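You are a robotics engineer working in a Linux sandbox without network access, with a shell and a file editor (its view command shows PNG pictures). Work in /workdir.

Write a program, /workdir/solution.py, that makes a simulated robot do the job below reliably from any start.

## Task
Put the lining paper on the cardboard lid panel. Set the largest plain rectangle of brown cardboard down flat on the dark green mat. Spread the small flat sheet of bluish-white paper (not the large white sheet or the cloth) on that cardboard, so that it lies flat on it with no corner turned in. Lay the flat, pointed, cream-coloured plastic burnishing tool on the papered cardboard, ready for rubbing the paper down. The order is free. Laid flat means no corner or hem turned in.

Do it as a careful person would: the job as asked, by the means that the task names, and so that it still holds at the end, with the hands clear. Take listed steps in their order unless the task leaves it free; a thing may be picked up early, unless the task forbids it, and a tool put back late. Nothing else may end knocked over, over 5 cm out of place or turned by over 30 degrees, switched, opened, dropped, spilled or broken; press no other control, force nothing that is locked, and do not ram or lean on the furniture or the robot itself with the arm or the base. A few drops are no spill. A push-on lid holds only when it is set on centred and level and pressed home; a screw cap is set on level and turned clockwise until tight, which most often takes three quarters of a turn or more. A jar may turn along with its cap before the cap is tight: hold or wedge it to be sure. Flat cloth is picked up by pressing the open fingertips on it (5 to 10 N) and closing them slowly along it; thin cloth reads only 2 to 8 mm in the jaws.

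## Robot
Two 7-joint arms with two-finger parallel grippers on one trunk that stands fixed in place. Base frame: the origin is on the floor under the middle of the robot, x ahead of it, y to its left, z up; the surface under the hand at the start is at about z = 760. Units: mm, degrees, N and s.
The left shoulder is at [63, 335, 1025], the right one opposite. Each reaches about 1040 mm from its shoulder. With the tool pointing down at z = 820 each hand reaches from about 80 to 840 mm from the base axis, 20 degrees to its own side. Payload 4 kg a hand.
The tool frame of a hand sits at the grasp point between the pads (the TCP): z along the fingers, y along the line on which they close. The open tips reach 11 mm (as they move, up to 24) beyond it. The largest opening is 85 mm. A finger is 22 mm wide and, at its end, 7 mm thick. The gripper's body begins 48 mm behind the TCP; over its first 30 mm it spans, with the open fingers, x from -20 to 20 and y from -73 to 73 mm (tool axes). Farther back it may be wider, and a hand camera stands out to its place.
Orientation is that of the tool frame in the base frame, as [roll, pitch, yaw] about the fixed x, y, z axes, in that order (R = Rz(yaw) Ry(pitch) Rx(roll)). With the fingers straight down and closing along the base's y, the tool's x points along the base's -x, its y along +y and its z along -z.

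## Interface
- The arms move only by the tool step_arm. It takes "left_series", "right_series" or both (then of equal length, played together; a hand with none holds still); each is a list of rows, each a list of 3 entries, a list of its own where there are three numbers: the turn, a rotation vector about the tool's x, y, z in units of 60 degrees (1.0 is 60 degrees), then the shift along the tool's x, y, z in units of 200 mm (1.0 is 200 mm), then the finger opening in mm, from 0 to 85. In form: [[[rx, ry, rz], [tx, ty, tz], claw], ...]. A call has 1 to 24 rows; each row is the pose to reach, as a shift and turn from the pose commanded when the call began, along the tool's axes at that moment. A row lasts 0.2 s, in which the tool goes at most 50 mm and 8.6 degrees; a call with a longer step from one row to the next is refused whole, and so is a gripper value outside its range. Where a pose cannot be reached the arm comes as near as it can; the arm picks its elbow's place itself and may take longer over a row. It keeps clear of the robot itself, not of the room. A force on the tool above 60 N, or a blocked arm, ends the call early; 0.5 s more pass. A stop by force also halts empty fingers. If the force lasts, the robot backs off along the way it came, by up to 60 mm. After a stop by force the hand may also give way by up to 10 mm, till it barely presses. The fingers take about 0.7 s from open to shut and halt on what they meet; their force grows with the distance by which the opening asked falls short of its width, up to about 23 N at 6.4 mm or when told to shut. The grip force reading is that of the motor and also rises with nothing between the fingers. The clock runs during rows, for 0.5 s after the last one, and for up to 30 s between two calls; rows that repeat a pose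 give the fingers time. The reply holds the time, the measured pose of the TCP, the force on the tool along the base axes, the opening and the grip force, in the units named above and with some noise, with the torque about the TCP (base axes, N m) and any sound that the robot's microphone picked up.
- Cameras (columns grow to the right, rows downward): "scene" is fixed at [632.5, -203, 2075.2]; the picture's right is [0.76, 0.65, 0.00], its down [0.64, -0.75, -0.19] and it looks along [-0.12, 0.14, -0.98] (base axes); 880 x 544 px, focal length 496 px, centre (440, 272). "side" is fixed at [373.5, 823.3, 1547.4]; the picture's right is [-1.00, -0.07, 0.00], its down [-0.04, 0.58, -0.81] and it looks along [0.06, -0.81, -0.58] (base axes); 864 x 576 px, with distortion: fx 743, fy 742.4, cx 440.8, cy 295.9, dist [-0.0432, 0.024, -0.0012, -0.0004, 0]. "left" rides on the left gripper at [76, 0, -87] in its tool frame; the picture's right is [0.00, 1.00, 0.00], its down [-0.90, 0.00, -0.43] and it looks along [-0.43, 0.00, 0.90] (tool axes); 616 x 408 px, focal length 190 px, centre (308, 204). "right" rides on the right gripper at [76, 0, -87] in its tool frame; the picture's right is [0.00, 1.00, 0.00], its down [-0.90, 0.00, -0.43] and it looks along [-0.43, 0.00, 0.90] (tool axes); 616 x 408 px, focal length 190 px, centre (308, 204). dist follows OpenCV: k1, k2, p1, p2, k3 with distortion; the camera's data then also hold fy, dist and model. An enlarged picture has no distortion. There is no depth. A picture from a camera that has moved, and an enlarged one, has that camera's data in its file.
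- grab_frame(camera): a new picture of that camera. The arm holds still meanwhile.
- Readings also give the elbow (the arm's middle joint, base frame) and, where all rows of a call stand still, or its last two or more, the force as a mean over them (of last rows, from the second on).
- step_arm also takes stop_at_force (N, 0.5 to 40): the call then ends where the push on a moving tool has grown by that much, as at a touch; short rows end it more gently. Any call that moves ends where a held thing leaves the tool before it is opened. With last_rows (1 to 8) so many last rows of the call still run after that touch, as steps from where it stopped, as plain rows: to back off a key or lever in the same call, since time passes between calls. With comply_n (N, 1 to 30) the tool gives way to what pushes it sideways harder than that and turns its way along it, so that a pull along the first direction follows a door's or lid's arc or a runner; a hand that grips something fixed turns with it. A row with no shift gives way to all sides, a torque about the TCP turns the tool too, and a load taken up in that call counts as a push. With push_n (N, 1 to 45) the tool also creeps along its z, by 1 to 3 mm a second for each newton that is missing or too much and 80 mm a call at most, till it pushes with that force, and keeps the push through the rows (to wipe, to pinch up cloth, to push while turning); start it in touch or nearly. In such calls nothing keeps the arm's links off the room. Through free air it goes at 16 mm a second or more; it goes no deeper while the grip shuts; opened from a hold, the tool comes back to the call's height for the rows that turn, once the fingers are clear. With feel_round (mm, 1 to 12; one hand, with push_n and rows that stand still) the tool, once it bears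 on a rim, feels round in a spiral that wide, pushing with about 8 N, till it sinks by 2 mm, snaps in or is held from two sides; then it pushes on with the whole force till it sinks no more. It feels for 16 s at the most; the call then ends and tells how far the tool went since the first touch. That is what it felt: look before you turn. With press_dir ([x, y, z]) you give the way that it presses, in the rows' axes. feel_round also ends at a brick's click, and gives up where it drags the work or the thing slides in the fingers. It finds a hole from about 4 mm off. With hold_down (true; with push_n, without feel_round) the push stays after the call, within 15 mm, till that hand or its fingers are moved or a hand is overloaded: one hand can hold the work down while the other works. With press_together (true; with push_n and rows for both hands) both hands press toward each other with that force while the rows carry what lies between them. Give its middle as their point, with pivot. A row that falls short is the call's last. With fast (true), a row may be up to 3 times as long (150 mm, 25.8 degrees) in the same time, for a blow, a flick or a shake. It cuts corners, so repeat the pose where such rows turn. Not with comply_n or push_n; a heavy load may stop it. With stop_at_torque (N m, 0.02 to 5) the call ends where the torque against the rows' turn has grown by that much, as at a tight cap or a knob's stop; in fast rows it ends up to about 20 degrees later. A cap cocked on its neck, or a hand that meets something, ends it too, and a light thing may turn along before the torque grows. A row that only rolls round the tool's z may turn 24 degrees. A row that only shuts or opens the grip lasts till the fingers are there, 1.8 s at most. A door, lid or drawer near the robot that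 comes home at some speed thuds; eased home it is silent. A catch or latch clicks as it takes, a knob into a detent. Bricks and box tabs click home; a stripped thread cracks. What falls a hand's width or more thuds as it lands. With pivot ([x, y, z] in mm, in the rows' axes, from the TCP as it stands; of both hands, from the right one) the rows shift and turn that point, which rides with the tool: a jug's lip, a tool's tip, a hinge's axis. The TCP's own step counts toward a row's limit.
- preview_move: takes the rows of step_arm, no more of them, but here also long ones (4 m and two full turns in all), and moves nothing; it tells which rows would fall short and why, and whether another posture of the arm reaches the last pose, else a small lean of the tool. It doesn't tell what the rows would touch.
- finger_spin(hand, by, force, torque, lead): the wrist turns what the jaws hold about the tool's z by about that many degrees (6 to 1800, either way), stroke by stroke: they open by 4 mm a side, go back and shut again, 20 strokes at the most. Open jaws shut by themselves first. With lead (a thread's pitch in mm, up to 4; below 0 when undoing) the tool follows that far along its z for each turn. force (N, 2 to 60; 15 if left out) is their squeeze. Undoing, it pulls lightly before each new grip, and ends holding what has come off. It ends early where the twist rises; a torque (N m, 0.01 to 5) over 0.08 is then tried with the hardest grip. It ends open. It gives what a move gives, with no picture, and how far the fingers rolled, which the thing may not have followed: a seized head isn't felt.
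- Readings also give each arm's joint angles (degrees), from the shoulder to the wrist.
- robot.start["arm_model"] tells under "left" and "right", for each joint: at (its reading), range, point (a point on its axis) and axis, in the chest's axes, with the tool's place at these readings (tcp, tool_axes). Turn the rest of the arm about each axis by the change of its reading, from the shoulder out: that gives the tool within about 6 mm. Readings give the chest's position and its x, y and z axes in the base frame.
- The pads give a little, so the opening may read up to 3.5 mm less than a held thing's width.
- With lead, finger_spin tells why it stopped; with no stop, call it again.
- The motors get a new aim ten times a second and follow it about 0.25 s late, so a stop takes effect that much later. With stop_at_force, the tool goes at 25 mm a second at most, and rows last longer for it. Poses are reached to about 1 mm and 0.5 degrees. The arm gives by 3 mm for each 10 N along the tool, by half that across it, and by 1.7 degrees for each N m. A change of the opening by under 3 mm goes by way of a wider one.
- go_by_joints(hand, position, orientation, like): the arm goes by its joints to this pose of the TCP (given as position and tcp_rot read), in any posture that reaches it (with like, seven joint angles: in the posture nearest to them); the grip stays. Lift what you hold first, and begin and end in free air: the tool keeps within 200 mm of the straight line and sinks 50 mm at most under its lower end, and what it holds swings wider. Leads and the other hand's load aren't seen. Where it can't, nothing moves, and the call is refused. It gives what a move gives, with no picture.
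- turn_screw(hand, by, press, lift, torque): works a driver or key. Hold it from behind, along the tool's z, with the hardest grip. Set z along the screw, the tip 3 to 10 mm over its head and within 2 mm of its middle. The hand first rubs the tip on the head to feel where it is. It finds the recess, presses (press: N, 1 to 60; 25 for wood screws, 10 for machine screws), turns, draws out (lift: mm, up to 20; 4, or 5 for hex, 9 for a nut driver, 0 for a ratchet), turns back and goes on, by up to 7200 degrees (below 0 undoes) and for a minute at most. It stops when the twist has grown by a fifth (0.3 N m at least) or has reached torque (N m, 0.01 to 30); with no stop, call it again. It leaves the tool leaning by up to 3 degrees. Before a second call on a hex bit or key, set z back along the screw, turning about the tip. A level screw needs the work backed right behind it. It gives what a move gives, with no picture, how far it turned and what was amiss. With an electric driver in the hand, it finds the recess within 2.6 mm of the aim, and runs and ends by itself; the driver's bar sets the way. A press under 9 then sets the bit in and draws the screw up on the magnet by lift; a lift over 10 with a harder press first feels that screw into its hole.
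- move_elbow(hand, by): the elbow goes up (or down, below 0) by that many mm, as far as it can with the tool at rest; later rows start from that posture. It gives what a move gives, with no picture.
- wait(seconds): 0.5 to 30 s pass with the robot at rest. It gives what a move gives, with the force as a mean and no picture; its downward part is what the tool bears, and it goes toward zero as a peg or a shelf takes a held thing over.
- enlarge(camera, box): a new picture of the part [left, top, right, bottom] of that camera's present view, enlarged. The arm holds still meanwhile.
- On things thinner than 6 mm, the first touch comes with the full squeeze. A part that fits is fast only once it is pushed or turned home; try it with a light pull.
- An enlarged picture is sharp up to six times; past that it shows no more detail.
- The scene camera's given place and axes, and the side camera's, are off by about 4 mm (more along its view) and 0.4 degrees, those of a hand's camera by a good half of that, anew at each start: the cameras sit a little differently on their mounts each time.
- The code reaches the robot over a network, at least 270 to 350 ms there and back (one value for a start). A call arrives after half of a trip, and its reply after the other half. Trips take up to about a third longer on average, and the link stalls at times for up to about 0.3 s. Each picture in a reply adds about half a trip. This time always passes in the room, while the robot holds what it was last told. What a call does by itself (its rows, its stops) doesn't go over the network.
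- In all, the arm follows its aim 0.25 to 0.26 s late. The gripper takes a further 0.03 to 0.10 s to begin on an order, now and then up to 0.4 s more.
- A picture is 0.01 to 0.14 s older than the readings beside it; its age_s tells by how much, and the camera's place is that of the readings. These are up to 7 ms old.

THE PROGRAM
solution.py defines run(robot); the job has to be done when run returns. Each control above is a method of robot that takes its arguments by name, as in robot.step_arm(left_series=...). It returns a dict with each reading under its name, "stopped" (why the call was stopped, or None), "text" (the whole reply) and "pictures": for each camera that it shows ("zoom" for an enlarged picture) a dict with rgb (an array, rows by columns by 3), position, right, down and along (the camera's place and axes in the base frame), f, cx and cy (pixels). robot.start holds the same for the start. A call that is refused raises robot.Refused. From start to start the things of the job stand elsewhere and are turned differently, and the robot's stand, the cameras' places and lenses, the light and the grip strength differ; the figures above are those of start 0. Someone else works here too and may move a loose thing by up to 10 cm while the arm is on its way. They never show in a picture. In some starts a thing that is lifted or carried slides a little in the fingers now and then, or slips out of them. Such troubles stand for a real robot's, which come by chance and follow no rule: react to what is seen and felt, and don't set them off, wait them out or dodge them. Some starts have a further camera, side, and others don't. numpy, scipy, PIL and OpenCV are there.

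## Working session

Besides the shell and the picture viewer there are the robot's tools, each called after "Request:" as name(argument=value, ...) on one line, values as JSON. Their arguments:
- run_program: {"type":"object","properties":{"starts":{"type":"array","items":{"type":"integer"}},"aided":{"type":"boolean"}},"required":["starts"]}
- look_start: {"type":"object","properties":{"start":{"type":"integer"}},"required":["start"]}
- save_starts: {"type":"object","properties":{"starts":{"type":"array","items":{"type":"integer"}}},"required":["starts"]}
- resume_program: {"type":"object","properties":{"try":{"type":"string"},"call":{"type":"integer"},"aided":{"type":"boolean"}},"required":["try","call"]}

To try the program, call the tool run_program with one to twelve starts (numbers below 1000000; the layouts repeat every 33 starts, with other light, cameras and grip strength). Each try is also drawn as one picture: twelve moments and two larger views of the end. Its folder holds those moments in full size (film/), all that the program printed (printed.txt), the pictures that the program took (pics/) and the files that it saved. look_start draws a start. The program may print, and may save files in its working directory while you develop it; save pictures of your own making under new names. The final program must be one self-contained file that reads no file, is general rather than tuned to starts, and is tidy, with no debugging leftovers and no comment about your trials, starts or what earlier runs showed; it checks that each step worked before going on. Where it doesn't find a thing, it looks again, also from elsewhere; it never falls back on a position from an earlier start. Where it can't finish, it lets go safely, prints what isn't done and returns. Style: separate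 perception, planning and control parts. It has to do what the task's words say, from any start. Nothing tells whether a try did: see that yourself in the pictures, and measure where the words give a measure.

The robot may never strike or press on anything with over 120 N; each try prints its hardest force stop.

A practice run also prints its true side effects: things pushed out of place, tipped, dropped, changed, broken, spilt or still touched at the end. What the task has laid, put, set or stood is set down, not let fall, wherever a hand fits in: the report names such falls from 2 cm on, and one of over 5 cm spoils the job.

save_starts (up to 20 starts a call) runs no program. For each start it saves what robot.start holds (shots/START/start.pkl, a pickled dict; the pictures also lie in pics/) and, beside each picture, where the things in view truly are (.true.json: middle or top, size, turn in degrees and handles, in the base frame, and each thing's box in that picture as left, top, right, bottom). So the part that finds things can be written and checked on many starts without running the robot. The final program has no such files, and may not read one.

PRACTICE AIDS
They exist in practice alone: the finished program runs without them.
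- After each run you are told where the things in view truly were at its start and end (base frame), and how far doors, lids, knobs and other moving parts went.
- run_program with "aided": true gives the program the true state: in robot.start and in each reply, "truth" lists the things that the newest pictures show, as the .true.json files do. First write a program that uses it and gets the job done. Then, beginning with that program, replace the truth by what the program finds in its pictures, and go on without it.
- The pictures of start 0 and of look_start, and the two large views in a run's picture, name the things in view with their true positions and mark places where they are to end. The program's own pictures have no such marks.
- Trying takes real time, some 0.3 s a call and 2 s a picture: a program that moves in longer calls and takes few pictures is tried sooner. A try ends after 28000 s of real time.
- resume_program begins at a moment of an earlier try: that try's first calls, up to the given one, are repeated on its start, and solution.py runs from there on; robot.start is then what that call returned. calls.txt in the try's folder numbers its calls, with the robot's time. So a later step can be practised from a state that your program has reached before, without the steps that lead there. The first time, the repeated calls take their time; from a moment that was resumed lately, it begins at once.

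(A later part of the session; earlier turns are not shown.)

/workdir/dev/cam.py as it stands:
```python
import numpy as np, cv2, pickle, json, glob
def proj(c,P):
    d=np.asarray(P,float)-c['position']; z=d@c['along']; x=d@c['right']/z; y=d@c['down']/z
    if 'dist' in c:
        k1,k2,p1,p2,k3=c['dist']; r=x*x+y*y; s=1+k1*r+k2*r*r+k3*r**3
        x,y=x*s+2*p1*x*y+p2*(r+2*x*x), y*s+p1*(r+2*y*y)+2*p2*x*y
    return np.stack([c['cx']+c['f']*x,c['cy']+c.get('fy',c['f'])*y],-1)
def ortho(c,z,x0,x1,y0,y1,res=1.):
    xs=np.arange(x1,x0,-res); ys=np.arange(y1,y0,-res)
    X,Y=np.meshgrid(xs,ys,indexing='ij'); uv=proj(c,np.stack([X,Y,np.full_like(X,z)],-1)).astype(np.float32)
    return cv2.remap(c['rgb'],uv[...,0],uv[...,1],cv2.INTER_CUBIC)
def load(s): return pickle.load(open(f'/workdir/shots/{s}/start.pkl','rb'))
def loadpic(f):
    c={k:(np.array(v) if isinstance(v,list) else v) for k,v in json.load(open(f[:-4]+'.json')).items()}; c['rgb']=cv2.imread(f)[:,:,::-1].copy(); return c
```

```bash
cd /workdir && cat src/d_ctrl.py src/e_job.py
```

```text
# ======================================================================================
# Control
# ======================================================================================

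class Arm:
    """Moves one arm. A move that is stopped or falls short raises Trouble."""

    ROWS_PER_CALL = 24

    def __init__(self, robot, readings, hand):
        self.robot, self.readings, self.hand = robot, readings, hand
        self.asked_opening = min(self.opening, 85.0)

    def reading(self, name):
        return self.readings[f"{self.hand}_{name}"]

    @property
    def pose(self):
        return Pose(self.reading("position"), Rotation.from_euler("xyz", self.reading("tcp_rot"), degrees=True).as_matrix())

    @property
    def opening(self):
        return self.reading("grip_width")

    @property
    def joint_points(self):
        return [SHOULDER[self.hand], np.array(self.reading("elbow")), wrist_of(self.pose), self.pose.p]

    @property
    def is_holding(self):
        return self.asked_opening == 0 and self.opening > 0.5

    def _call(self, control, **arguments):
        try:
            reply = control(**arguments)
        except self.robot.Refused as refusal:
            raise Trouble(f"a move was refused: {refusal}") from None
        self.readings.update(reply)
        return reply["stopped"]

    def _rows(self, steps):
        """The (pose, opening) steps as rows from the present pose."""
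        rows, turn, to_tool = [], np.zeros(3), self.pose.inverse()
        for pose, opening in steps:
            local = to_tool @ pose
            short = Rotation.from_matrix(local.R).as_rotvec(degrees=True)
            long = short * (1 - 360 / max(np.linalg.norm(short), 1e-6))
            turn = min((short, long), key=lambda option: np.linalg.norm(option - turn))
            rows.append([(turn / 60).tolist(), (local.p / 200).tolist(), float(opening)])
        return {f"{self.hand}_series": rows}

    def _levelled(self, pose):
        return pose.shifted((self.pose.p[2] - pose.p[2]) * UP)

    def play(self, steps, **options):
        """Play (pose, opening) steps, a row each. Gives the reason for a stop, or None."""
        for first in range(0, len(steps), self.ROWS_PER_CALL):
            part = steps[first:first + self.ROWS_PER_CALL]
            if "push_n" in options:
                part = [(self._levelled(pose), opening) for pose, opening in part]
            self.asked_opening = part[-1][1]
            stopped = self._call(self.robot.step_arm, **self._rows(part), **options)
            if stopped:
                return stopped
        return None

    def _steps(self, waypoints, opening, step, turn):
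        poses = [self.pose]
        for waypoint in waypoints:
            start = poses[-1]
            distance, angle = start.offset_to(waypoint)
            count = int(max(distance / step, angle / turn)) + 1
            poses += [start.towards(waypoint, (i + 1) / count) for i in range(count)]
        openings = np.linspace(self.asked_opening, self.asked_opening if opening is None else opening, len(poses))
        return list(zip(poses, openings))[1:]

    def _check(self, stopped, goal):
        if stopped:
            raise Trouble(f"the {self.hand} hand was stopped: {stopped}")
        if not self.pose.agrees_with(goal, 12, 5):
            raise Trouble(f"the {self.hand} hand fell short of its goal")

    def move(self, *waypoints, opening=None, step=35, turn=6.5, **options):
        """Go through the waypoints in straight lines, by at most step and turn in a row."""
        self._check(self.play(self._steps(waypoints, opening, step, turn), **options), waypoints[-1])

    def shift(self, shift, **options):
        self.move(self.pose.shifted(shift), **options)

    def grip(self, opening):
        self.move(self.pose, self.pose, opening=opening)

    def touch_down(self, depth, force):
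        """Sink slowly until something is met, by the depth at most. Tells whether it was."""
        held = self.is_holding
        stopped = self.play(self._steps([self.pose.shifted(-depth * UP)], None, 2, 5), stop_at_force=force)
        if held and stopped and "force" not in stopped:
            raise Trouble(f"the {self.hand} hand was stopped: {stopped}")
        return bool(stopped)

    def press_along(self, waypoints, force):
        """Press down and keep pressing, at whatever height, while following the waypoints."""
        down = (self.pose.R.T @ -UP).tolist()
        self.move(self.pose, self.pose, push_n=force, press_dir=down)
        stopped = self.play(self._steps(waypoints, None, 18, 5), push_n=force, press_dir=down)
        self._check(stopped, self._levelled(waypoints[-1]))

    def _way_to(self, goal):
        if posture_for(goal) is FINGERS_SIDEWAYS:
            return [goal]
        return swing(self.pose, goal, self.hand, self.reading("joint angles")[6])

    def travel(self, goal, opening=None):
        """Go from one pose in free air to another, changing the arm's posture if need be."""
        if posture_for(goal) is not posture_for(self.pose):
            self.take_posture(posture_for(goal))
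        self.move(*self._way_to(goal), opening=opening, step=30 if self.is_holding else 45, turn=7.5)

    def take_posture(self, posture):
        """The hand swings wide when it goes by its joints, so this is done high above the table."""
        present = posture_for(self.pose)
        self.move(*self._way_to(present.pose), step=45, turn=7.5)
        for pose, joints in (present, posture):
            if np.abs(np.subtract(self.reading("joint angles"), joints)).max() > 20:
                orientation = Rotation.from_matrix(pose.R).as_euler("xyz", degrees=True).tolist()
                self._check(self._call(self.robot.go_by_joints, hand=self.hand, position=pose.p.tolist(),
                                       orientation=orientation, like=joints), pose)

    def can_reach(self, above, goal):
        """Whether the arm can travel to a pose and go on from there to the goal."""
        steps = [(pose, self.asked_opening) for pose in self._way_to(above) + [goal]]
        try:
            return "fall short" not in self.robot.preview_move(**self._rows(steps))["text"]
        except self.robot.Refused:
            return False


# ======================================================================================
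# The job
# ======================================================================================

Step = namedtuple("Step", "is_done act words")


class Job:
    """Looks at what is still to be done, does the next step and looks again."""

    MOST_STEPS = 20

    def __init__(self, robot):
        readings = dict(robot.start)
        self.left, self.right = Arm(robot, readings, "left"), Arm(robot, readings, "right")
        self.scene = Scene(Eyes(robot, {"left": self.left, "right": self.right}))
        self.steps = [
            Step(self.panel_is_on_mat, self.set_panel_on_mat, "set the panel flat on the mat"),
            Step(self.paper_is_on_panel, self.spread_paper_on_panel, "spread the paper on the panel"),
            Step(self.burnisher_is_on_paper, self.lay_burnisher_on_paper, "lay the burnisher on the paper"),
        ]

    def do(self):
        to_do = self.steps
        for steps_left in reversed(range(self.MOST_STEPS + 1)):
            try:
                to_do = list(self.steps)
                while to_do and to_do[0].is_done():
                    to_do.pop(0)
                if not to_do:
                    print("Done: the panel is on the mat, the paper on the panel and the burnisher on the paper.")
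                    return
                if steps_left:
                    to_do[0].act()
            except Trouble as trouble:
                print(f"Trouble: {trouble}.")
                self.get_clear()
        print("Not done:", "; ".join(step.words for step in to_do))

    # ---- looking -----------------------------------------------------------------------

    def where(self, thing):
        """A thing's last known pose; if there is none it is searched for, from several places."""
        for lookout in (None, *LOOKOUTS):
            if thing not in self.scene.poses:
                if lookout:
                    self.right.travel(viewpoint(np.array(lookout), 320), opening=85)
                self.scene.search()
        if thing not in self.scene.poses:
            raise Trouble(f"the {thing.name} is nowhere to be seen")
        return self.scene.poses[thing]

    def see(self, thing, cameras=("right",)):
        """Measure a thing afresh from where the hands are."""
        pose = self.scene.measure(thing, cameras)
        if pose is None:
            raise Trouble(f"the {thing.name} is not seen where it should be")
        return pose

    def check_unmoved(self, thing, camera, tolerance):
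        known = self.where(thing)
        if not known.agrees_with(self.see(thing, [camera]).facing(known.yaw), tolerance, 6):
            raise Trouble(f"the {thing.name} has moved")
        self.scene.poses[thing] = known

    def inspect(self, *things):
        """Bring the right hand over the first of the things and measure them all."""
        self.right.travel(viewpoint(self.where(things[0]).p), opening=85)
        for thing in sorted(things, key=STACK.index):
            if not any(self.scene.measure(thing, [camera]) for camera in self.scene.eyes.cameras):
                raise Trouble(f"the {thing.name} is not seen where it should be")

    def panel_is_on_mat(self):
        self.where(MAT)
        return not self.scene.is_raised(self.where(PANEL)) and self.scene.margin(PANEL, MAT) > 3

    def paper_is_on_panel(self):
        self.where(PAPER)
        return self.scene.margin(PAPER, PANEL) > 5 and not self.scene.paper_is_folded

    def burnisher_is_on_paper(self):
        self.where(BURNISHER)
        return self.scene.margin(BURNISHER, PAPER) > -20

    # ---- the three steps ---------------------------------------------------------------

    def set_panel_on_mat(self):
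        self.left.travel(LEFT_HAND_POST)
        self.inspect(MAT)
        goal = self.scene.resting(PANEL, plan_panel_place(self.where(MAT)))
        if self.scene.is_raised(self.where(PANEL)):
            self.lower_panel(*self.take_raised_panel(), goal)
        else:
            self.inspect(PANEL)
            if self.scene.lies_on(PANEL, MAT):
                self.slide(PANEL, [goal])
            elif self.bring_to_edge(PANEL):
                self.lower_panel(*self.scoop_up(PANEL), goal)
        self.left.travel(LEFT_HAND_POST)
        self.inspect(PANEL, MAT)

    def spread_paper_on_panel(self):
        self.left.travel(LEFT_HAND_POST)
        self.inspect(PAPER)
        if self.scene.lies_on(PAPER, PANEL) and not self.scene.paper_is_folded:
            self.slide(PAPER, [self.where(PANEL)])
        elif self.bring_to_edge(PAPER):
            self.lay_paper(*self.scoop_up(PAPER), self.panel_place_now())
        else:
            return
        self.inspect(PAPER, PANEL)

    def lay_burnisher_on_paper(self):
        self.move_burnisher(plan_burnisher_place(self.where(PAPER)))
        self.inspect(BURNISHER, PAPER, PANEL)

    def panel_place_now(self):
        """The panel's close measurement, unless a look from afar shows it has been moved since."""
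        known = self.where(PANEL)
        seen = self.scene.measure(PANEL, ["left"])
        if seen is None:
            del self.scene.poses[PANEL]
            self.scene.search()
            seen = self.scene.poses.get(PANEL)
        moved = seen and not known.agrees_with(seen.facing(known.yaw), 14, 5)
        self.scene.poses[PANEL] = seen if moved else known
        return self.scene.poses[PANEL]

    # ---- taking up and laying down sheets ----------------------------------------------

    def check_hold(self, thing):
        if not self.right.is_holding:
            raise Trouble(f"the {thing.name} is not in the fingers")

    def take_raised_panel(self):
        """Take the panel by its side from the support it lies on. Gives its pose and the grip."""
        arm = self.right
        inset = BITE[PANEL] - finger_reach(PANEL.thickness)
        arm.travel(FINGERS_SIDEWAYS.pose, opening=40)
        self.left.travel(viewpoint(self.where(PANEL).p, 300, "left"))
        arm.move(held_at(plan_raised_grip(self.see(PANEL, ["left"])), [-70, 0, 100], 0), step=45, turn=7.5)
        panel = self.see(PANEL, ["left", "right"])
        grip = plan_raised_grip(panel)
        arm.move(held_at(grip, [-55, 0, 0], 0))
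        self.check_unmoved(PANEL, "left", 12)
        arm.move(held_at(grip, [inset, 0, 0], 0), step=5, stop_at_force=6)
        arm.grip(0)
        self.check_hold(PANEL)
        arm.shift(50 * UP, step=15)
        arm.move(held_at(Pose(grip.p, yawed(grip.yaw)), [inset - 60, 0, 60], 0), step=20)
        self.check_hold(PANEL)
        return panel, grip

    def lower_panel(self, panel, held_by, goal):
        """Carry the panel over, tilt it, stand its far side on the mat and ease the near side down."""
        arm, pitch = self.right, 19
        grip = plan_set_down(panel, held_by, goal, creep=8)
        far_side = grip @ Pose([2 * PANEL.half[1], 0, 0])
        hold = Pose([0, 0, BITE[PANEL] - finger_reach(PANEL.thickness) - 2 * PANEL.half[1]])
        height = arm.pose.p[2] - grip.p[2]
        arm.move(held_at(far_side, [0, 0, height], 0) @ hold, step=25, turn=5)
        self.check_hold(PANEL)
        arm.move(held_at(far_side, [0, 0, 20], pitch) @ hold, step=20, turn=4)
        self.check_hold(PANEL)
        arm.touch_down(32, 1.5)
        self.slip_out(grip.shifted(-PANEL.thickness / 2 * UP), pitch, BITE[PANEL])
        self.scene.poses[PANEL] = goal

    def scoop_up(self, thing):
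        """Put a finger under the overhanging side of a sheet and close on it, so nothing is creased."""
        arm, opening = self.right, 30
        sheet = self.where(thing)
        grip = plan_scoop(thing, sheet, self.scene.edge)
        arm.travel(held_at(grip, [-10, -82, 240], 10), opening=opening)
        arm.move(lower_finger_at(grip, [-12, 0, 40], 36, opening))
        arm.move(lower_finger_at(grip, [-12, 0, -12], 36, opening), step=6, stop_at_force=5)
        arm.move(lower_finger_at(grip, [16, 0, -12], 36, opening), step=6)
        arm.move(lower_finger_at(grip, [BITE[thing], 0, SCOOP_LIFT[thing]], 15, opening), step=4, turn=2.5)
        arm.move(lower_finger_at(grip, [BITE[thing], 0, SCOOP_LIFT[thing]], 15, 0), opening=0, step=3)
        arm.grip(0)
        self.check_hold(thing)
        arm.shift(100 * UP, step=15)
        arm.move(held_at(grip, [15, -72, 260], 10), step=25)
        self.check_hold(thing)
        arm.move(held_at(grip @ Pose([-60, -322, 0], yawed(-45)), [0, 0, 260], 10), step=25)
        self.check_hold(thing)
        return sheet, grip

    def lay_paper(self, paper, held_by, panel):
        """Touch the hanging corner down beyond its place and draw the sheet back, which spreads it."""
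        arm, goal = self.right, self.scene.resting(PAPER, panel)
        grip = plan_set_down(paper, held_by, goal, creep=5)
        arm.move(held_at(grip, [60, -45, 190], 15), step=25)
        self.check_hold(PAPER)
        arm.move(held_at(grip, [60, -45, 130], 15), step=20)
        arm.move(held_at(grip, [3, 0, 50], 22), step=8)
        self.slip_out(grip, 22, BITE[PAPER])
        self.scene.poses[PAPER] = goal

    def slip_out(self, surface, pitch, bite):
        """Open with the lower finger as a ramp, rest its tip on the surface and draw it away."""
        arm, last_pitch, last_opening = self.right, 38, 40
        opening = arm.opening
        first = surface.inverse().apply(arm.pose.apply([0, opening / 2, finger_reach(opening) - bite]))
        last = [first[0] - 6, first[1], bite * sin(last_pitch) + FINGER_THICKNESS * cos(last_pitch) + 4]
        steps = []
        for share in np.linspace(0, 1, 13)[1:]:
            width = np.interp(share, [0, 0.67], [opening, last_opening])
            side = first + share * (last - first)
            steps.append((lower_finger_at(surface, side, pitch + share * (last_pitch - pitch), width, bite), width))
        arm.play(steps)
        arm.touch_down(10, 2)
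        arm.move(arm.pose.shifted(2 * UP), arm.pose.shifted(surface.R @ [-34, 0, 2]), step=4)
        arm.move(Pose(arm.pose.p + surface.R @ [-30, 0, 170], sideways(surface.yaw, 20)))

    # ---- sliding sheets ----------------------------------------------------------------

    def drag(self, thing, route, hold):
        """Set the open fingertips on a sheet and slide it along; hold is the tool's pose on the sheet."""
        arm = self.right
        first, *rest = (pose @ hold for pose in route)
        arm.travel(within_reach(backed_off(first, 200)), opening=DRAG_OPENING)
        self.check_unmoved(thing, "right", 15)
        arm.move(first.shifted(14 * UP))
        if not arm.touch_down(26, 2):
            raise Trouble("the fingertips met nothing")
        arm.press_along(rest, 3)
        arm.shift(15 * UP, step=8)
        self.scene.poses[thing] = route[-1]

    def slide(self, thing, waypoints):
        """Slide a sheet that lies far out, with the fingers leaning."""
        start = self.where(thing)
        tool = fingertips_on(start.apply([0, 0, thing.thickness / 2]), bearing(start.p), 30, DRAG_OPENING)
        self.drag(thing, [start] + [pose.facing(start.yaw) for pose in waypoints], start.inverse() @ tool)
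        self.right.move(within_reach(backed_off(self.right.pose, 200)))

    def bring_to_edge(self, thing):
        """Slide a sheet towards the table's edge. Tells whether it then lies ready to be scooped up."""
        scene = self.scene
        start = self.where(thing)
        if not plan_scoop(thing, start, scene.edge):
            table = scene.table_map()
            table.erase(thing, start)
            route = plan_route(table, thing, start, plan_overhang(thing, scene.edge))
            inward = max(OVERHANG + 36 - thing.half[0], 0)
            hold = fingertips_on([inward, 0, thing.thickness / 2], 0, 0, DRAG_OPENING)
            too_far = sum(stretch(pose @ hold) > 700 for pose in route[:len(route) // 2])
            if self.burnisher_blocks(thing, route):
                self.park_burnisher(thing, route, table)
                return False
            if too_far:
                self.slide(thing, [Pose(pose.p, start.R) for pose in route[1:too_far + 3]])
                return False
            self.drag(thing, route, hold)
            self.right.shift(130 * UP, opening=85)
        scene.measure_edge("right", self.see(thing).p)
        self.right.shift(max(990 - self.right.pose.p[2], 0) * UP)
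        return plan_scoop(thing, self.where(thing), scene.edge) is not None

    # ---- the burnisher -----------------------------------------------------------------

    def burnisher_blocks(self, thing, route):
        self.scene.poses.pop(BURNISHER, None)
        self.scene.search()
        burnisher = self.scene.poses.get(BURNISHER)
        return bool(burnisher) and any(thing.depth_inside(pose, burnisher.apply(BURNISHER.rim)).max() > -10
                                       for pose in route)

    def park_burnisher(self, thing, route, table):
        table.erase(BURNISHER, self.where(BURNISHER))
        for pose in route:
            table.add(thing, pose)
        self.move_burnisher(plan_parking(table))
        self.inspect(BURNISHER)

    def move_burnisher(self, goal):
        arm = self.right
        goal = self.scene.resting(BURNISHER, goal)
        self.inspect(BURNISHER)
        burnisher, table = self.where(BURNISHER), self.scene.table_map()
        table.erase(BURNISHER, burnisher)
        for pick, place in plan_burnisher_moves(burnisher, goal, table):
            above = within_reach(backed_off(pick, 230))
            if arm.can_reach(above, pick):
                break
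        else:
            raise Trouble("the burnisher is out of reach")
        arm.travel(above, opening=BURNISHER_OPENING)
        for height in (55, 8):
            self.check_unmoved(BURNISHER, "right", 9)
            arm.move(pick.shifted(height * UP), step=25)
        arm.touch_down(20, 2)
        arm.shift(3.5 * UP)
        arm.grip(0)
        self.check_hold(BURNISHER)
        arm.shift(200 * UP, step=25)
        self.check_hold(BURNISHER)
        arm.travel(within_reach(place.shifted(200 * UP)))
        self.check_hold(BURNISHER)
        arm.move(place.shifted(22 * UP), step=25)
        arm.touch_down(30, 3)
        arm.shift(1 * UP)
        arm.grip(45)
        arm.move(arm.pose.shifted(25 * UP), within_reach(arm.pose.shifted(200 * UP)))
        self.scene.poses[BURNISHER] = goal

    # ---- after trouble -----------------------------------------------------------------

    def get_clear(self):
        """Put down whatever is held, raise the hand and forget where the things lay."""
        arm = self.right
        self.scene.poses.clear()
        try:
            if arm.is_holding:
                self.put_down_here()
            if arm.pose.p[2] < 960:
                back = backed_off(arm.pose, 40)
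                arm.move(back, within_reach(back.shifted((1000 - back.p[2]) * UP)), step=25)
            self.left.travel(LEFT_HAND_POST)
        except Trouble as trouble:
            print(f"Trouble while getting clear: {trouble}.")

    def put_down_here(self):
        arm = self.right
        if posture_for(arm.pose) is FINGERS_SIDEWAYS:
            arm.move(Pose(arm.pose.p, sideways(azimuth(arm.pose.R[:, 2]), 22)))
        arm.touch_down(arm.pose.p[2] - TABLE_Z, 3)
        arm.grip(45)


def run(robot):
    Job(robot).do()
```

```bash
cd /workdir && cat src/b_perc.py
```

```text
# ======================================================================================
# Perception
# ======================================================================================

def ramp(value, zero, one):
    return np.clip((value - zero) / (one - zero), 0, 1)


def between(value, zero_low, one_low, one_high, zero_high):
    return np.minimum(ramp(value, zero_low, one_low), ramp(value, zero_high, one_high))


def looks_brown(c):
    return between(c.blue, -1.25, -0.95, -0.5, -0.25) * between(c.green, -0.12, -0.03, 0.18, 0.3)


def looks_dark_green(c):
    return between(c.green_over_red, 0.04, 0.12, 0.35, 0.44) * ramp(c.green, 0.08, 0.16) * ramp(c.blue, 0.0, 0.15)


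def looks_white(c):
    tint = between(c.blue, -0.22, -0.12, 0.25, 0.38) * between(c.green, -0.12, -0.06, 0.1, 0.16)
    return np.maximum(c.pale * tint, c.glaring)


def looks_cream(c):
    tint = between(c.blue, -0.42, -0.3, -0.05, 0.03) * between(c.green, -0.06, -0.02, 0.1, 0.16)
    return np.maximum(c.pale * tint, c.glaring)


def lightness(c):
    return c.light


def creaminess(c):
    return c.light / 3 - c.blue * 2 / 3


def looks_like_table(c):
    return c.pale * between(c.blue, -0.1, -0.04, 0.12, 0.2) * between(c.green, -0.1, -0.05, 0.05, 0.1)


class Thing:
    """A flat thing, known by its colour and its convex outline. Its own x runs along its length.

    A pale thing's colour is too near the table's to tell them apart in uneven light;
    its accent is the quality in which it exceeds the table right beside it.
    """

    def __init__(self, name, looks, outline, thickness, accent=None):
        self.name, self.looks, self.thickness, self.accent = name, looks, thickness, accent
        self.corners = np.array([(x, y, 0.0) for x, y in outline])
        self.half = self.corners.max(0)[:2]
        self.radius = np.linalg.norm(self.corners, axis=1).max()
        self.symmetric = all((-x, -y) in outline for x, y in outline)
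        sides = np.roll(self.corners, -1, axis=0) - self.corners
        self.side_normals = np.cross(unit(sides), UP)
        counts = (np.linalg.norm(sides, axis=1) * 16 / self.radius).astype(int)
        self.normals = np.repeat(self.side_normals, counts, axis=0)
        self.rim = np.array([corner + side * (i + 0.5) / count
                             for corner, side, count in zip(self.corners, sides, counts) for i in range(count)])

    def depth_inside(self, pose, points):
        """How far points lie inside the outline; negative outside."""
        limits = (self.corners * self.side_normals).sum(1)
        return (limits - pose.inverse().apply(points) @ self.side_normals.T).min(-1)


def rectangle(length, width):
    return [(length / 2, -width / 2), (length / 2, width / 2), (-length / 2, width / 2), (-length / 2, -width / 2)]


MAT = Thing("mat", looks_dark_green, [(221, -153), (217, 121), (-40, 153), (-202, 154), (-223, -153)], 5)
PANEL = Thing("panel", looks_brown, rectangle(265, 175), 4)
PAPER = Thing("paper", looks_white, rectangle(146, 118), 0.5, lightness)
BURNISHER = Thing("burnisher", looks_cream, [(41, -12), (77, -2), (77, 2), (41, 12), (-68, 12), (-68, -12)], 9,
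                  creaminess)
STACK = (MAT, PANEL, PAPER, BURNISHER)      # as they are to lie, from the bottom up


class Colours:
    """Log colour ratios of a picture, taken against the tint of the bare table."""

    def __init__(self, rgb, table_tint):
        smooth = cv2.GaussianBlur(np.asarray(rgb, np.float32), (0, 0), 0.9)
        red, green, blue = np.moveaxis(np.log(smooth + 4) - np.float32(table_tint), -1, 0)
        red_clips, green_clips, blue_clips = np.moveaxis(smooth > 250, -1, 0)
        self.light = (red + green + blue) / 3
        self.blue = np.select([green_clips, blue_clips, red_clips],
                              [blue - red, 2 * (green - red), 2 * (blue - green)], blue - red)
        self.green = green - (red + blue) / 2
        self.clipped = red_clips | green_clips | blue_clips
        self.glaring = red_clips & green_clips & blue_clips
        white = np.percentile(self.light, 95)
        self.pale = ramp(self.light - white, -0.8, -0.55)
        self.green_over_red = np.exp(green - white) - np.exp(red - white)


class Camera:
    """A pinhole camera; its axes are the picture's right, down and along."""

    def __init__(self, data):
        self.pose = Pose(data["position"], np.column_stack([data["right"], data["down"], data["along"]]))
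        self.f = data["f"]
        self.centre = np.array([data["cx"], data["cy"]])
        self.size = np.array(data["rgb"].shape[1::-1])

    def project(self, points):
        local = self.pose.inverse().apply(points)
        return self.centre + self.f * local[..., :2] / np.maximum(local[..., 2:], 1e-3)

    def rays(self, step):
        u, v = np.meshgrid(*(np.arange(step / 2, n, step) for n in self.size))
        local = np.dstack([(u - self.centre[0]) / self.f, (v - self.centre[1]) / self.f, np.ones_like(u)])
        return unit(local @ self.pose.R.T)


def hidden_by_fingers(origin, rays, tool, opening):
    """Which rays of a hand's own camera meet its fingers or its body."""
    start, rays = tool.inverse().apply(origin), rays @ tool.R
    slope = np.minimum(rays[..., 0], -1e-6)
    front_z = start[2] + rays[..., 2] * (FINGER_HALF_WIDTH + 1 - start[0]) / slope
    back_y = start[1] + rays[..., 1] * (-FINGER_HALF_WIDTH - start[0]) / slope
    through_gap = (np.abs(back_y) < opening / 2 - 3) & (front_z > -20)
    return (front_z < finger_reach(opening) + 3) & ~through_gap


def hidden_by_arm(origin, rays, joints):
    """Which rays pass through an arm, taken as a chain of balls."""
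    hidden = np.zeros(rays.shape[:-1], bool)
    for a, b in zip(joints, joints[1:]):
        for ball in np.linspace(a, b, 9) - origin:
            along = rays @ ball
            hidden |= (along > 0) & (ball @ ball - along ** 2 < 62 ** 2)
    return hidden


class Picture:
    """A picture that can be read at points in space; where it shows nothing it reads NaN."""

    def __init__(self, name, data, table_tint, arms):
        self.camera = Camera(data)
        self.colours = Colours(data["rgb"], table_tint)
        self.maps = {}
        origin, rays = self.camera.pose.p, self.camera.rays(4)
        hidden = np.zeros(rays.shape[:2], bool)
        for arm in arms:
            if arm.hand == name:
                hidden |= hidden_by_fingers(origin, rays, arm.pose, arm.opening)
            else:
                hidden |= hidden_by_arm(origin, rays, arm.joint_points)
        self.hidden = cv2.resize(hidden.astype(np.uint8), tuple(map(int, self.camera.size))) > 0

    def read(self, looks, points):
        if looks not in self.maps:
            self.maps[looks] = np.where(self.hidden, np.nan, looks(self.colours))
        u, v = np.moveaxis(self.camera.project(points) - 0.5, -1, 0)
        return ndimage.map_coordinates(self.maps[looks], [v, u], order=1, cval=np.nan)


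def grid_over(area, cell, z):
    x, y = np.meshgrid(np.arange(area[0], area[1], cell), np.arange(area[2], area[3], cell), indexing="ij")
    return np.dstack([x, y, np.full_like(x, z)])


def mean_of_known(values, axis, otherwise):
    known = np.isfinite(values).sum(axis)
    return np.where(known > 0, np.nansum(values, axis) / np.maximum(known, 1), otherwise)


def table_tint(picture):
    """The table's log red, green and blue: those of the brighter, unclipped half of the work area."""
    points = grid_over(WORK_AREA, 10, TABLE_Z)
    light = picture.read(lambda c: np.where(c.clipped, np.nan, c.light), points)
    bright = points[light > np.nanmedian(light)]
    blue, green = (np.nanmedian(picture.read(ratio, bright)) for ratio in (lambda c: c.blue, lambda c: c.green))
    return -blue / 2, green, blue / 2


def template(thing, yaw, cell):
    """A filter that answers 1 where the outline is filled and a band round it is empty."""
    band = max(10.0, thing.half[1] / 4) / cell
    middle = int(thing.radius / cell + band) + 2
    inside = np.zeros((2 * middle + 1,) * 2, np.uint8)
    corners = (thing.corners @ yawed(yaw).T)[:, 1::-1] / cell + middle
    cv2.fillPoly(inside, [np.round(corners * 16).astype(np.int32)], 1, shift=4)
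    around = (cv2.distanceTransform(1 - inside, cv2.DIST_L2, 3) <= band) & (inside == 0)
    return (inside / inside.sum() - around / around.sum()).astype(np.float32)


def votes_for(thing, picture, grid, cell):
    """How much each cell speaks for the thing, from -0.5 to 0.5."""
    colour = picture.read(thing.looks, grid)
    if thing.accent is None:
        return colour - 0.5
    accent, weights = picture.read(thing.accent, grid), np.nan_to_num(picture.read(looks_white, grid))
    total, weight = (ndimage.gaussian_filter(np.nan_to_num(a), 22 / cell) for a in (accent * weights, weights))
    excess = accent - total / np.maximum(weight, 1e-6)
    return np.minimum(np.tanh(excess / 0.025) / 2, colour - 0.5)


def match_outline(thing, pictures, area, heights, count=1):
    """The level poses, best first, at which the thing's outline fits its colour in the pictures."""
    cell = float(np.clip(thing.half[1] / 14, 2.5, 8))
    yaws = np.arange(0, 180 if thing.symmetric else 360, 6.0)
    templates = [template(thing, yaw, cell) for yaw in yaws]
    found = []
    for z in heights:
        grid = grid_over(area, cell, z)
        seen = np.array([votes_for(thing, picture, grid, cell) for picture in pictures])
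        votes = mean_of_known(seen, 0, 0).astype(np.float32)
        scores = np.array([cv2.filter2D(votes, -1, t, borderType=cv2.BORDER_CONSTANT) for t in templates])
        best = scores.max(0)
        for _ in range(count):
            i, j = np.unravel_index(best.argmax(), best.shape)
            found.append((best[i, j], Pose(grid[i, j], yawed(yaws[scores[:, i, j].argmax()]))))
            best[np.linalg.norm(grid - grid[i, j], axis=-1) < thing.half[0]] = -1
    found.sort(key=lambda entry: -entry[0])
    return [pose for score, pose in found[:count] if score > 0.25]


def edge_offsets(picture, thing, points, normals, reach):
    """Along each outward normal, where the thing ends and how sharply (NaN where unseen)."""
    width, step = 8, 0.5
    offsets = np.arange(-reach - width * step, reach + (width + 1) * step, step)
    spots = points[:, None] + offsets[:, None] * normals[:, None]
    weights = np.r_[np.arange(1, width + 1), 0, -np.arange(width, 0, -1)] / (width * (width + 1) / 2)
    colour = sliding_window_view(picture.read(thing.looks, spots), len(weights), axis=1)
    drops = colour @ weights
    if thing.accent:
        accent = sliding_window_view(picture.read(thing.accent, spots), len(weights), axis=1)
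        drops = np.maximum(drops, np.tanh(accent @ weights / 0.12) * colour[..., :width].mean(-1))
    best = np.nan_to_num(drops, nan=-2).argmax(1)
    seen = np.isfinite(drops[:, drops.shape[1] // 2])
    return offsets[width + best], np.where(seen, drops[np.arange(len(best)), best], np.nan)


def fit_outline(thing, pose, pictures, level, edge):
    """Fit the outline to the edges in the pictures. Gives the pose and the share of the rim found.

    Paper that hangs out over the table's edge droops, so that part of it is left out.
    """
    free = [0, 1, 5] if level else [0, 1, 2, 3, 4, 5]
    borne = (edge.inverse().apply(pose.apply(thing.rim))[:, 0] > 0) | (thing is not PAPER)
    for reach in (10, 6, 3) if level else (30, 20, 10, 6, 4):
        points, normals = pose.apply(thing.rim[borne]), thing.normals[borne] @ pose.R.T
        rows, gaps, seen = [], [], 0
        for picture in pictures:
            offsets, drops = edge_offsets(picture, thing, points, normals, reach)
            seen += np.isfinite(drops).sum()
            sight = points + offsets[:, None] * normals - picture.camera.pose.p
            planes = unit(np.cross(sight, np.cross(pose.R[:, 2], normals)))
            sharp = np.nan_to_num(drops) > 0.25
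            rows.append(np.hstack([planes, np.cross(points - pose.p, planes) / thing.radius])[sharp][:, free])
            gaps.append((offsets * (planes * normals).sum(1))[sharp])
        rows, gaps = np.vstack(rows), np.concatenate(gaps)
        if len(gaps) < len(thing.rim) / 4:
            return pose, 0.0
        change = np.zeros(6)
        for scale in np.geomspace(reach, max(reach / 4, 1.5), 6):
            weighted = rows.T / (1 + ((gaps - rows @ change[free]) / scale) ** 2)
            change[free] = np.linalg.solve(weighted @ rows + 0.05 * np.eye(len(free)), weighted @ gaps)
        pose = Pose(pose.p + change[:3], Rotation.from_rotvec(change[3:] / thing.radius).as_matrix() @ pose.R)
    on_rim = np.abs(gaps - rows @ change[free]) < max(2.5, thing.half[1] / 25)
    return pose, on_rim.sum() / max(seen, 0.85 * borne.sum(), 0.6 * len(borne))


def locate(thing, guess, pictures, level, edge):
    """The best fit of the outline in the neighbourhood of a guess, and the share of the rim found."""
    area = np.repeat(guess.p[:2], 2) + (thing.radius + 60) * np.array([-1, 1, -1, 1])
    starts = [guess] + match_outline(thing, pictures, area, [guess.p[2]], count=2)
    if not thing.symmetric:
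        starts += [start.turned(180) for start in starts]
    expected, *others = (fit_outline(thing, start, pictures, level, edge) for start in starts)
    return max([expected] + [fit for fit in others if fit[1] > expected[1] + 0.12], key=lambda fit: fit[1])


def corner_turned_in(paper, picture):
    """Whether cardboard shows where a corner of the paper should be."""
    insets = np.array([(5, 5, 0), (4, 9, 0), (9, 4, 0)])
    spots = PAPER.corners[:, None] - np.sign(PAPER.corners[:, None]) * insets
    return bool((mean_of_known(picture.read(PANEL.looks, paper.apply(spots)), 1, 0) > 0.6).any())


def match_table_edge(pictures, guess, reach, span):
    """The table's near edge as a pose whose x points onto the table, or None."""
    offsets = np.arange(-reach, reach + 1.0)
    local = np.dstack(np.meshgrid(offsets, np.linspace(-span, span, 60), [0.0]))
    best, sharpest = None, 0.2
    for angle in np.arange(-6, 6.1, 0.5):
        line = guess.turned(angle)
        seen = np.array([picture.read(looks_like_table, line.apply(local)) for picture in pictures])
        profile = mean_of_known(seen, (0, 1), np.nan)
        rise = np.nan_to_num(ndimage.gaussian_filter1d(profile, 3, order=1, mode="nearest") * 7.5)
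        if rise.max() > sharpest:
            best, sharpest = line @ Pose([offsets[rise.argmax()], 0, 0]), rise.max()
    return best


class TableMap:
    """Which cells of the work area are bare table."""

    CELL = 5.0

    def __init__(self, pictures, edge):
        self.points = grid_over(WORK_AREA, self.CELL, TABLE_Z)
        seen = np.array([picture.read(looks_like_table, self.points) for picture in pictures])
        self.inland = edge.inverse().apply(self.points)[..., 0]
        taken = (np.nan_to_num(seen).max(0) < 0.5) & (self.inland > 12)
        self.taken = ndimage.binary_opening(taken, np.ones((2, 2)))

    def cell_of(self, point):
        index = np.round((point[:2] - self.points[0, 0, :2]) / self.CELL).astype(int)
        return tuple(np.clip(index, 0, np.array(self.taken.shape) - 1))

    def erase(self, thing, pose):
        self.taken &= thing.depth_inside(pose, self.points) < -12

    def add(self, thing, pose):
        self.taken |= thing.depth_inside(pose, self.points) > -self.CELL

    def clearance(self):
        return ndimage.distance_transform_edt(~self.taken) * self.CELL


class Eyes:
    """Takes the pictures. Close-ups are sharper and exposed for what they show."""

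    def __init__(self, robot, arms):
        self.robot, self.arms = robot, arms
        self.cameras, self.mounts, self.tints = {}, {}, {}
        for name in ("right", "left", "scene"):
            data = robot.start["pictures"][name]
            self.cameras[name] = Camera(data)
            self.tints[name] = table_tint(Picture(name, data, (0, 0, 0), arms.values()))
            if name in arms:
                self.mounts[name] = arms[name].pose.inverse() @ self.cameras[name].pose

    def _picture(self, name, data):
        return Picture(name, data, self.tints[name], self.arms.values())

    def overview(self):
        return [self._picture(name, self.robot.grab_frame(camera=name)["pictures"][name]) for name in self.cameras]

    def close_ups(self, names, points):
        """Enlarged pictures of the points from those of the cameras that have them in view."""
        pictures = []
        for name in names:
            camera = self.cameras[name]
            if name in self.arms:
                camera.pose = self.arms[name].pose @ self.mounts[name]
            pixels = camera.project(points)
            low, high = np.maximum(pixels.min(0), 0), np.minimum(pixels.max(0), camera.size)
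            if (high - low).min() >= 12:
                box = [int(value) for value in (*low, *high)]
                pictures.append(self._picture(name, self.robot.enlarge(camera=name, box=box)["pictures"]["zoom"]))
        return pictures

    def close_ups_of(self, names, thing, pose, margin=35):
        return self.close_ups(names, pose.apply(thing.corners + margin * np.sign(thing.corners)))


class Scene:
    """Where the things and the table's edge were last seen. A pose is that of a thing's middle."""

    def __init__(self, eyes):
        self.eyes = eyes
        self.poses = {}
        self.edge = None
        self.paper_is_folded = False

    def search(self):
        """Look all over the table for whatever has no known place."""
        pictures = self.eyes.overview()
        if self.edge is None:
            self.edge = match_table_edge(pictures, Pose([300, 0, TABLE_Z]), 170, 400)
        for thing in STACK:
            if thing in self.poses or self.edge is None:
                continue
            heights = TABLE_Z + 4 + (np.arange(0, 240, 35) if thing is PANEL else np.zeros(1))
            guesses = match_outline(thing, pictures, (self.edge.p[0], *WORK_AREA[1:]), heights, count=3)
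            any(self.measure(thing, [camera], guess) for guess in guesses for camera in self.eyes.cameras)

    def measure(self, thing, cameras, guess=None):
        """Find a thing in close-ups round its supposed place; keep and return its pose, or None."""
        guess = guess or self.poses[thing]
        level = not (thing is PANEL and self.is_raised(guess))
        for _ in range(2):
            guess = self.resting(thing, guess) if level else guess
            pictures = self.eyes.close_ups_of(cameras, thing, guess)
            if not pictures:
                return None
            pose, support = locate(thing, guess, pictures, level, self.edge)
            found = support >= (0.45 if thing is MAT else 0.7) and pose.p[2] > TABLE_Z - 15
            if support < 0.3 or (found and guess.agrees_with(pose.facing(guess.yaw), 25, 15)):
                break
            guess = pose
        if not found:
            return None
        if thing is PAPER:
            self.paper_is_folded = corner_turned_in(pose, pictures[0])
        self.poses[thing] = pose
        return pose

    def measure_edge(self, camera, near):
        """Place the table's edge exactly, from a close-up of the stretch near a point."""
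        guess = self.edge @ Pose([0, self.edge.inverse().apply(near)[1], 0])
        pictures = self.eyes.close_ups([camera], guess.apply([(x, y, 0) for x in (-40, 80) for y in (-170, 170)]))
        edge = match_table_edge(pictures, guess, 25, 160) if pictures else None
        if edge is None:
            raise Trouble("the table's edge cannot be made out")
        self.edge = edge

    def table_map(self):
        return TableMap(self.eyes.overview(), self.edge)

    @staticmethod
    def is_raised(pose):
        return pose.p[2] > TABLE_Z + 22

    def resting(self, thing, pose):
        """The pose made level, at the height of whatever is known to lie under its middle."""
        z = TABLE_Z
        for below in STACK[:STACK.index(thing)]:
            place = self.poses.get(below)
            if place and not self.is_raised(place) and below.depth_inside(place, pose.p) > 0:
                z = max(z, place.p[2] + below.thickness / 2)
        return Pose([*pose.p[:2], z + thing.thickness / 2], yawed(pose.yaw))

    def lies_on(self, thing, below):
        """Whether a thing's middle is over the one that belongs below it."""
        return below.depth_inside(self.poses[below], self.poses[thing].p) > 0

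    def margin(self, thing, below):
        """How far a thing's outline keeps inside that of the one below it."""
        return below.depth_inside(self.poses[below], self.poses[thing].apply(thing.corners)).min()
```

```bash
cd /workdir && ls runs | tail -30; cat dev/hooks.py; cat dev/_f.py; cat dev/mkfaults.py
```

```text
014_start39
014_start40
014_start41
014_start42
014_start43
014_start44
015_start45
015_start46
015_start51
015_start52
015_start54
015_start55
015_start56
015_start57
015_start62
015_start63
015_start64
015_start65
016_start0
016_start1
016_start15
016_start16
016_start17
016_start2
016_start20
016_start25
016_start27
016_start28
016_start3
016_start4

# ---- dev hooks
import builtins, traceback
np.set_printoptions(precision=1, suppress=True, linewidth=170)
_f=open('log.txt','w'); _T={}
def log(*a): builtins.print(*a,file=_f,flush=True)
def print(*a): builtins.print(*a); log('>>',*a)
def _truth(r):
    for x in (r.get('truth') or []):
        if 'top' not in x: _T[x['name']]=x
    return r
class _Robot:
    def __init__(s,r): s._r=r; s.start=_truth(r.start); s.Refused=r.Refused; s.n=0
    def __getattr__(s,k):
        f=getattr(s._r,k)
        def g(**kw):
            r=_truth(f(**kw)); s.n+=1
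            if k in('step_arm','go_by_joints'):
                h='left' if 'left_series' in kw or kw.get('hand')=='left' else 'right'
                st=[x.name for x in traceback.extract_stack() if x.name not in('<module>','run','do','g','_call','play','move','_run') and x.filename==__file__][-2:] if '__file__' in globals() else ''
                log(f"{s.n} {h[0]} {'/'.join(st)} t={r['t']:.0f} p={np.array(r[h+'_position'])} rot={np.round(r[h+'_tcp_rot'])} w={r[h+'_grip_width']} gf={r[h+'_finger_force']} F={r[h+'_wrist_force']} q={np.round(r[h+'_joint angles'])} el={np.round(r[h+'_elbow'])}"+(f" STOP {r['stopped'][:150]}" if r['stopped'] else ''))
            elif k=='preview_move': log(s.n,'preview',r['text'][:200])
            return r
        return g
_NM={'mat':'craft mat','panel':'lid panel','paper':'lining paper','burnisher':'burnisher'}
_fit=fit_outline; _sup=[]
def fit_outline(*a,**k):
    r=_fit(*a,**k); _sup.append(round(float(r[1]),2)); return r
_measure=Scene.measure
def _m(s,thing,cams,*a,**k):
    _sup.clear(); p=_measure(s,thing,cams,*a,**k); t=_T.get(_NM[thing.name])
    e=''
    if p is not None and t:
        c=p.apply([4.5,0,0]) if thing is BURNISHER else p.p
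        e=f"err={c-t['centre']} dyaw={wrap(p.yaw-t['yaw'],180) if 'yaw' in t else 0:.1f}"
    log(f"  {s.eyes.robot.n} SEE {thing.name} {list(cams)} sup={_sup}",None if p is None else f"{p.p} yaw={p.yaw:.1f} tilt={np.degrees(np.arccos(min(1,p.R[2,2]))):.1f}",e, '' if p is not None or not t else f"TRUE {t['centre']} {t.get('yaw')} {t.get('tilt')} {t.get('corners')}")
    return p
Scene.measure=_m
_me=Scene.measure_edge
def _e(s,*a,**k):
    b=s.edge; _me(s,*a,**k); log('  EDGE',b.p,round(b.yaw,1),'->',s.edge.p,round(s.edge.yaw,1))
Scene.measure_edge=_e
_run=run
def run(robot):
    try: _run(_Robot(robot))
    except Exception: log(traceback.format_exc()); raise

# ---- dev fault injection, keyed on the start
_KEYS={15: [349.8, -137.7, 1187.6, 326.5, 186.9, 1191.2], 16: [365.3, -89.8, 1169.7, 393.6, 237.8, 1125.7], 17: [362.5, -100.9, 1200.2, 385.5, 250.9, 1171.1], 20: [367.3, -82.1, 1211.9, 419.1, 189.6, 1126.1], 25: [369.5, -69.6, 1177.0, 377.4, 262.5, 1125.8], 4: [364.0, -95.0, 1182.8, 388.4, 246.3, 1160.4], 27: [456.8, -52.1, 1149.6, 389.7, 244.1, 1162.8], 28: [359.6, -109.9, 1205.8, 402.7, 222.0, 1173.2], 0: [359.2, -111.9, 1211.6, 339.0, 163.0, 1180.5], 3: [362.2, -101.7, 1190.1, 372.5, 270.1, 1207.7], 1: [364.3, -92.6, 1209.5, 355.1, 292.3, 1194.2], 2: [358.8, -113.2, 1166.6, 303.4, 222.3, 1231.1]}
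_FAULTS={15: [{'in': 'lower_panel', 'call': 1, 'share': 0.25}], 16: [{'in': 'lower_panel', 'call': 1, 'share': 0.55}], 17: [{'in': 'lower_panel', 'call': 1, 'share': 0.85}], 20: [{'in': 'lay_paper', 'call': 1, 'share': 0.95}], 25: [{'in': 'lay_paper', 'call': 1, 'share': 0.5}], 4: [{'in': 'lay_paper', 'call': 1, 'share': 0.15}], 27: [{'in': 'move_burnisher', 'call': 9, 'share': 0.5}], 28: [{'in': 'move_burnisher', 'call': 9, 'share': 0.85}], 0: [{'fool': 'paper', 'at': 'bring_to_edge', 'by': [50, -60, 0]}, {'fool': 'burnisher', 'at': 'move_burnisher', 'by': [70, 60, 0]}], 3: [{'fool': 'panel', 'at': 'take_raised_panel', 'by': [60, 60, 0]}, {'fool': 'panel', 'at': 'panel_place_now', 'by': [0, 80, 0]}], 1: [{'goal': 'lower_panel', 'by': [-60, 0, 0], 'turn': 10}], 2: [{'goal': 'lay_paper', 'by': [-45, 30, 0], 'turn': 15}]}
_g0=_Robot.__getattr__
def _g1(s,k):
    f=_g0(s,k)
    if k!='step_arm': return f
    def g(**kw):
        names=[x.name for x in traceback.extract_stack()]
        for F in _active:
            if F.get('done') or F['in'] not in names or 'right_series' not in kw: continue
            F['n']=F.get('n',0)+1
            if F['n']<F['call']: continue
            F['done']=True; rows=kw['right_series']; log('FAULT',F)
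            f(**{**kw,'right_series':rows[:max(1,int(len(rows)*F['share']))]})
            z=[0,0,0]; f(right_series=[[z,z,85]]*6)
            back=[0,0,-0.2]; f(right_series=[[z,back,85]]*4)
            r=f(right_series=[[z,z,0]]*5); r['stopped']='stopped in row 3 (right hand): what was held has left the fingers'; return r
        return f(**kw)
    return g
_Robot.__getattr__=_g1
_active=[]
_run1=run
def run(robot):
    key=min(_KEYS,key=lambda n:np.linalg.norm(np.subtract(_KEYS[n],list(robot.start['right_position'])+list(robot.start['left_position']))))
    _active.extend(_FAULTS.get(key,[])); log('START',key,_active)
    for F in _active:
        if 'fool' in F:
            def wrapit(F=F,orig=getattr(Job,F['at'])):
                def m(self,*a,**k):
                    if not F.get('done'):
                        F['done']=True; th={t.name:t for t in STACK}[F['fool']]; log('FOOL',F)
                        self.scene.poses[th]=self.scene.poses[th].shifted(np.array(F['by'],float))
                    return orig(self,*a,**k)
                setattr(Job,F['at'],m)
            F['in']='-'; wrapit()
        if 'goal' in F:
            def wrapgoal(F=F,orig=getattr(Job,F['goal'])):
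                def m(self,a,b,goal):
                    if not F.get('done'): F['done']=True; log('GOAL',F); goal=goal.shifted(np.array(F['by'],float)).turned(F.get('turn',0))
                    return orig(self,a,b,goal)
                setattr(Job,F['goal'],m)
            F['in']='-'; wrapgoal()
    _run1(robot)
import sys; sys.path.insert(0,'/workdir/dev')
from cam import load
F=eval(sys.argv[1]); K={}
for s in F: S=load(s); K[s]=list(S['right_position'])+list(S['left_position'])
open('/workdir/dev/_f.py','w').write(open('/workdir/dev/faults.py').read().replace('__KEYS__',repr(K)).replace('__FAULTS__',repr(F)))
```

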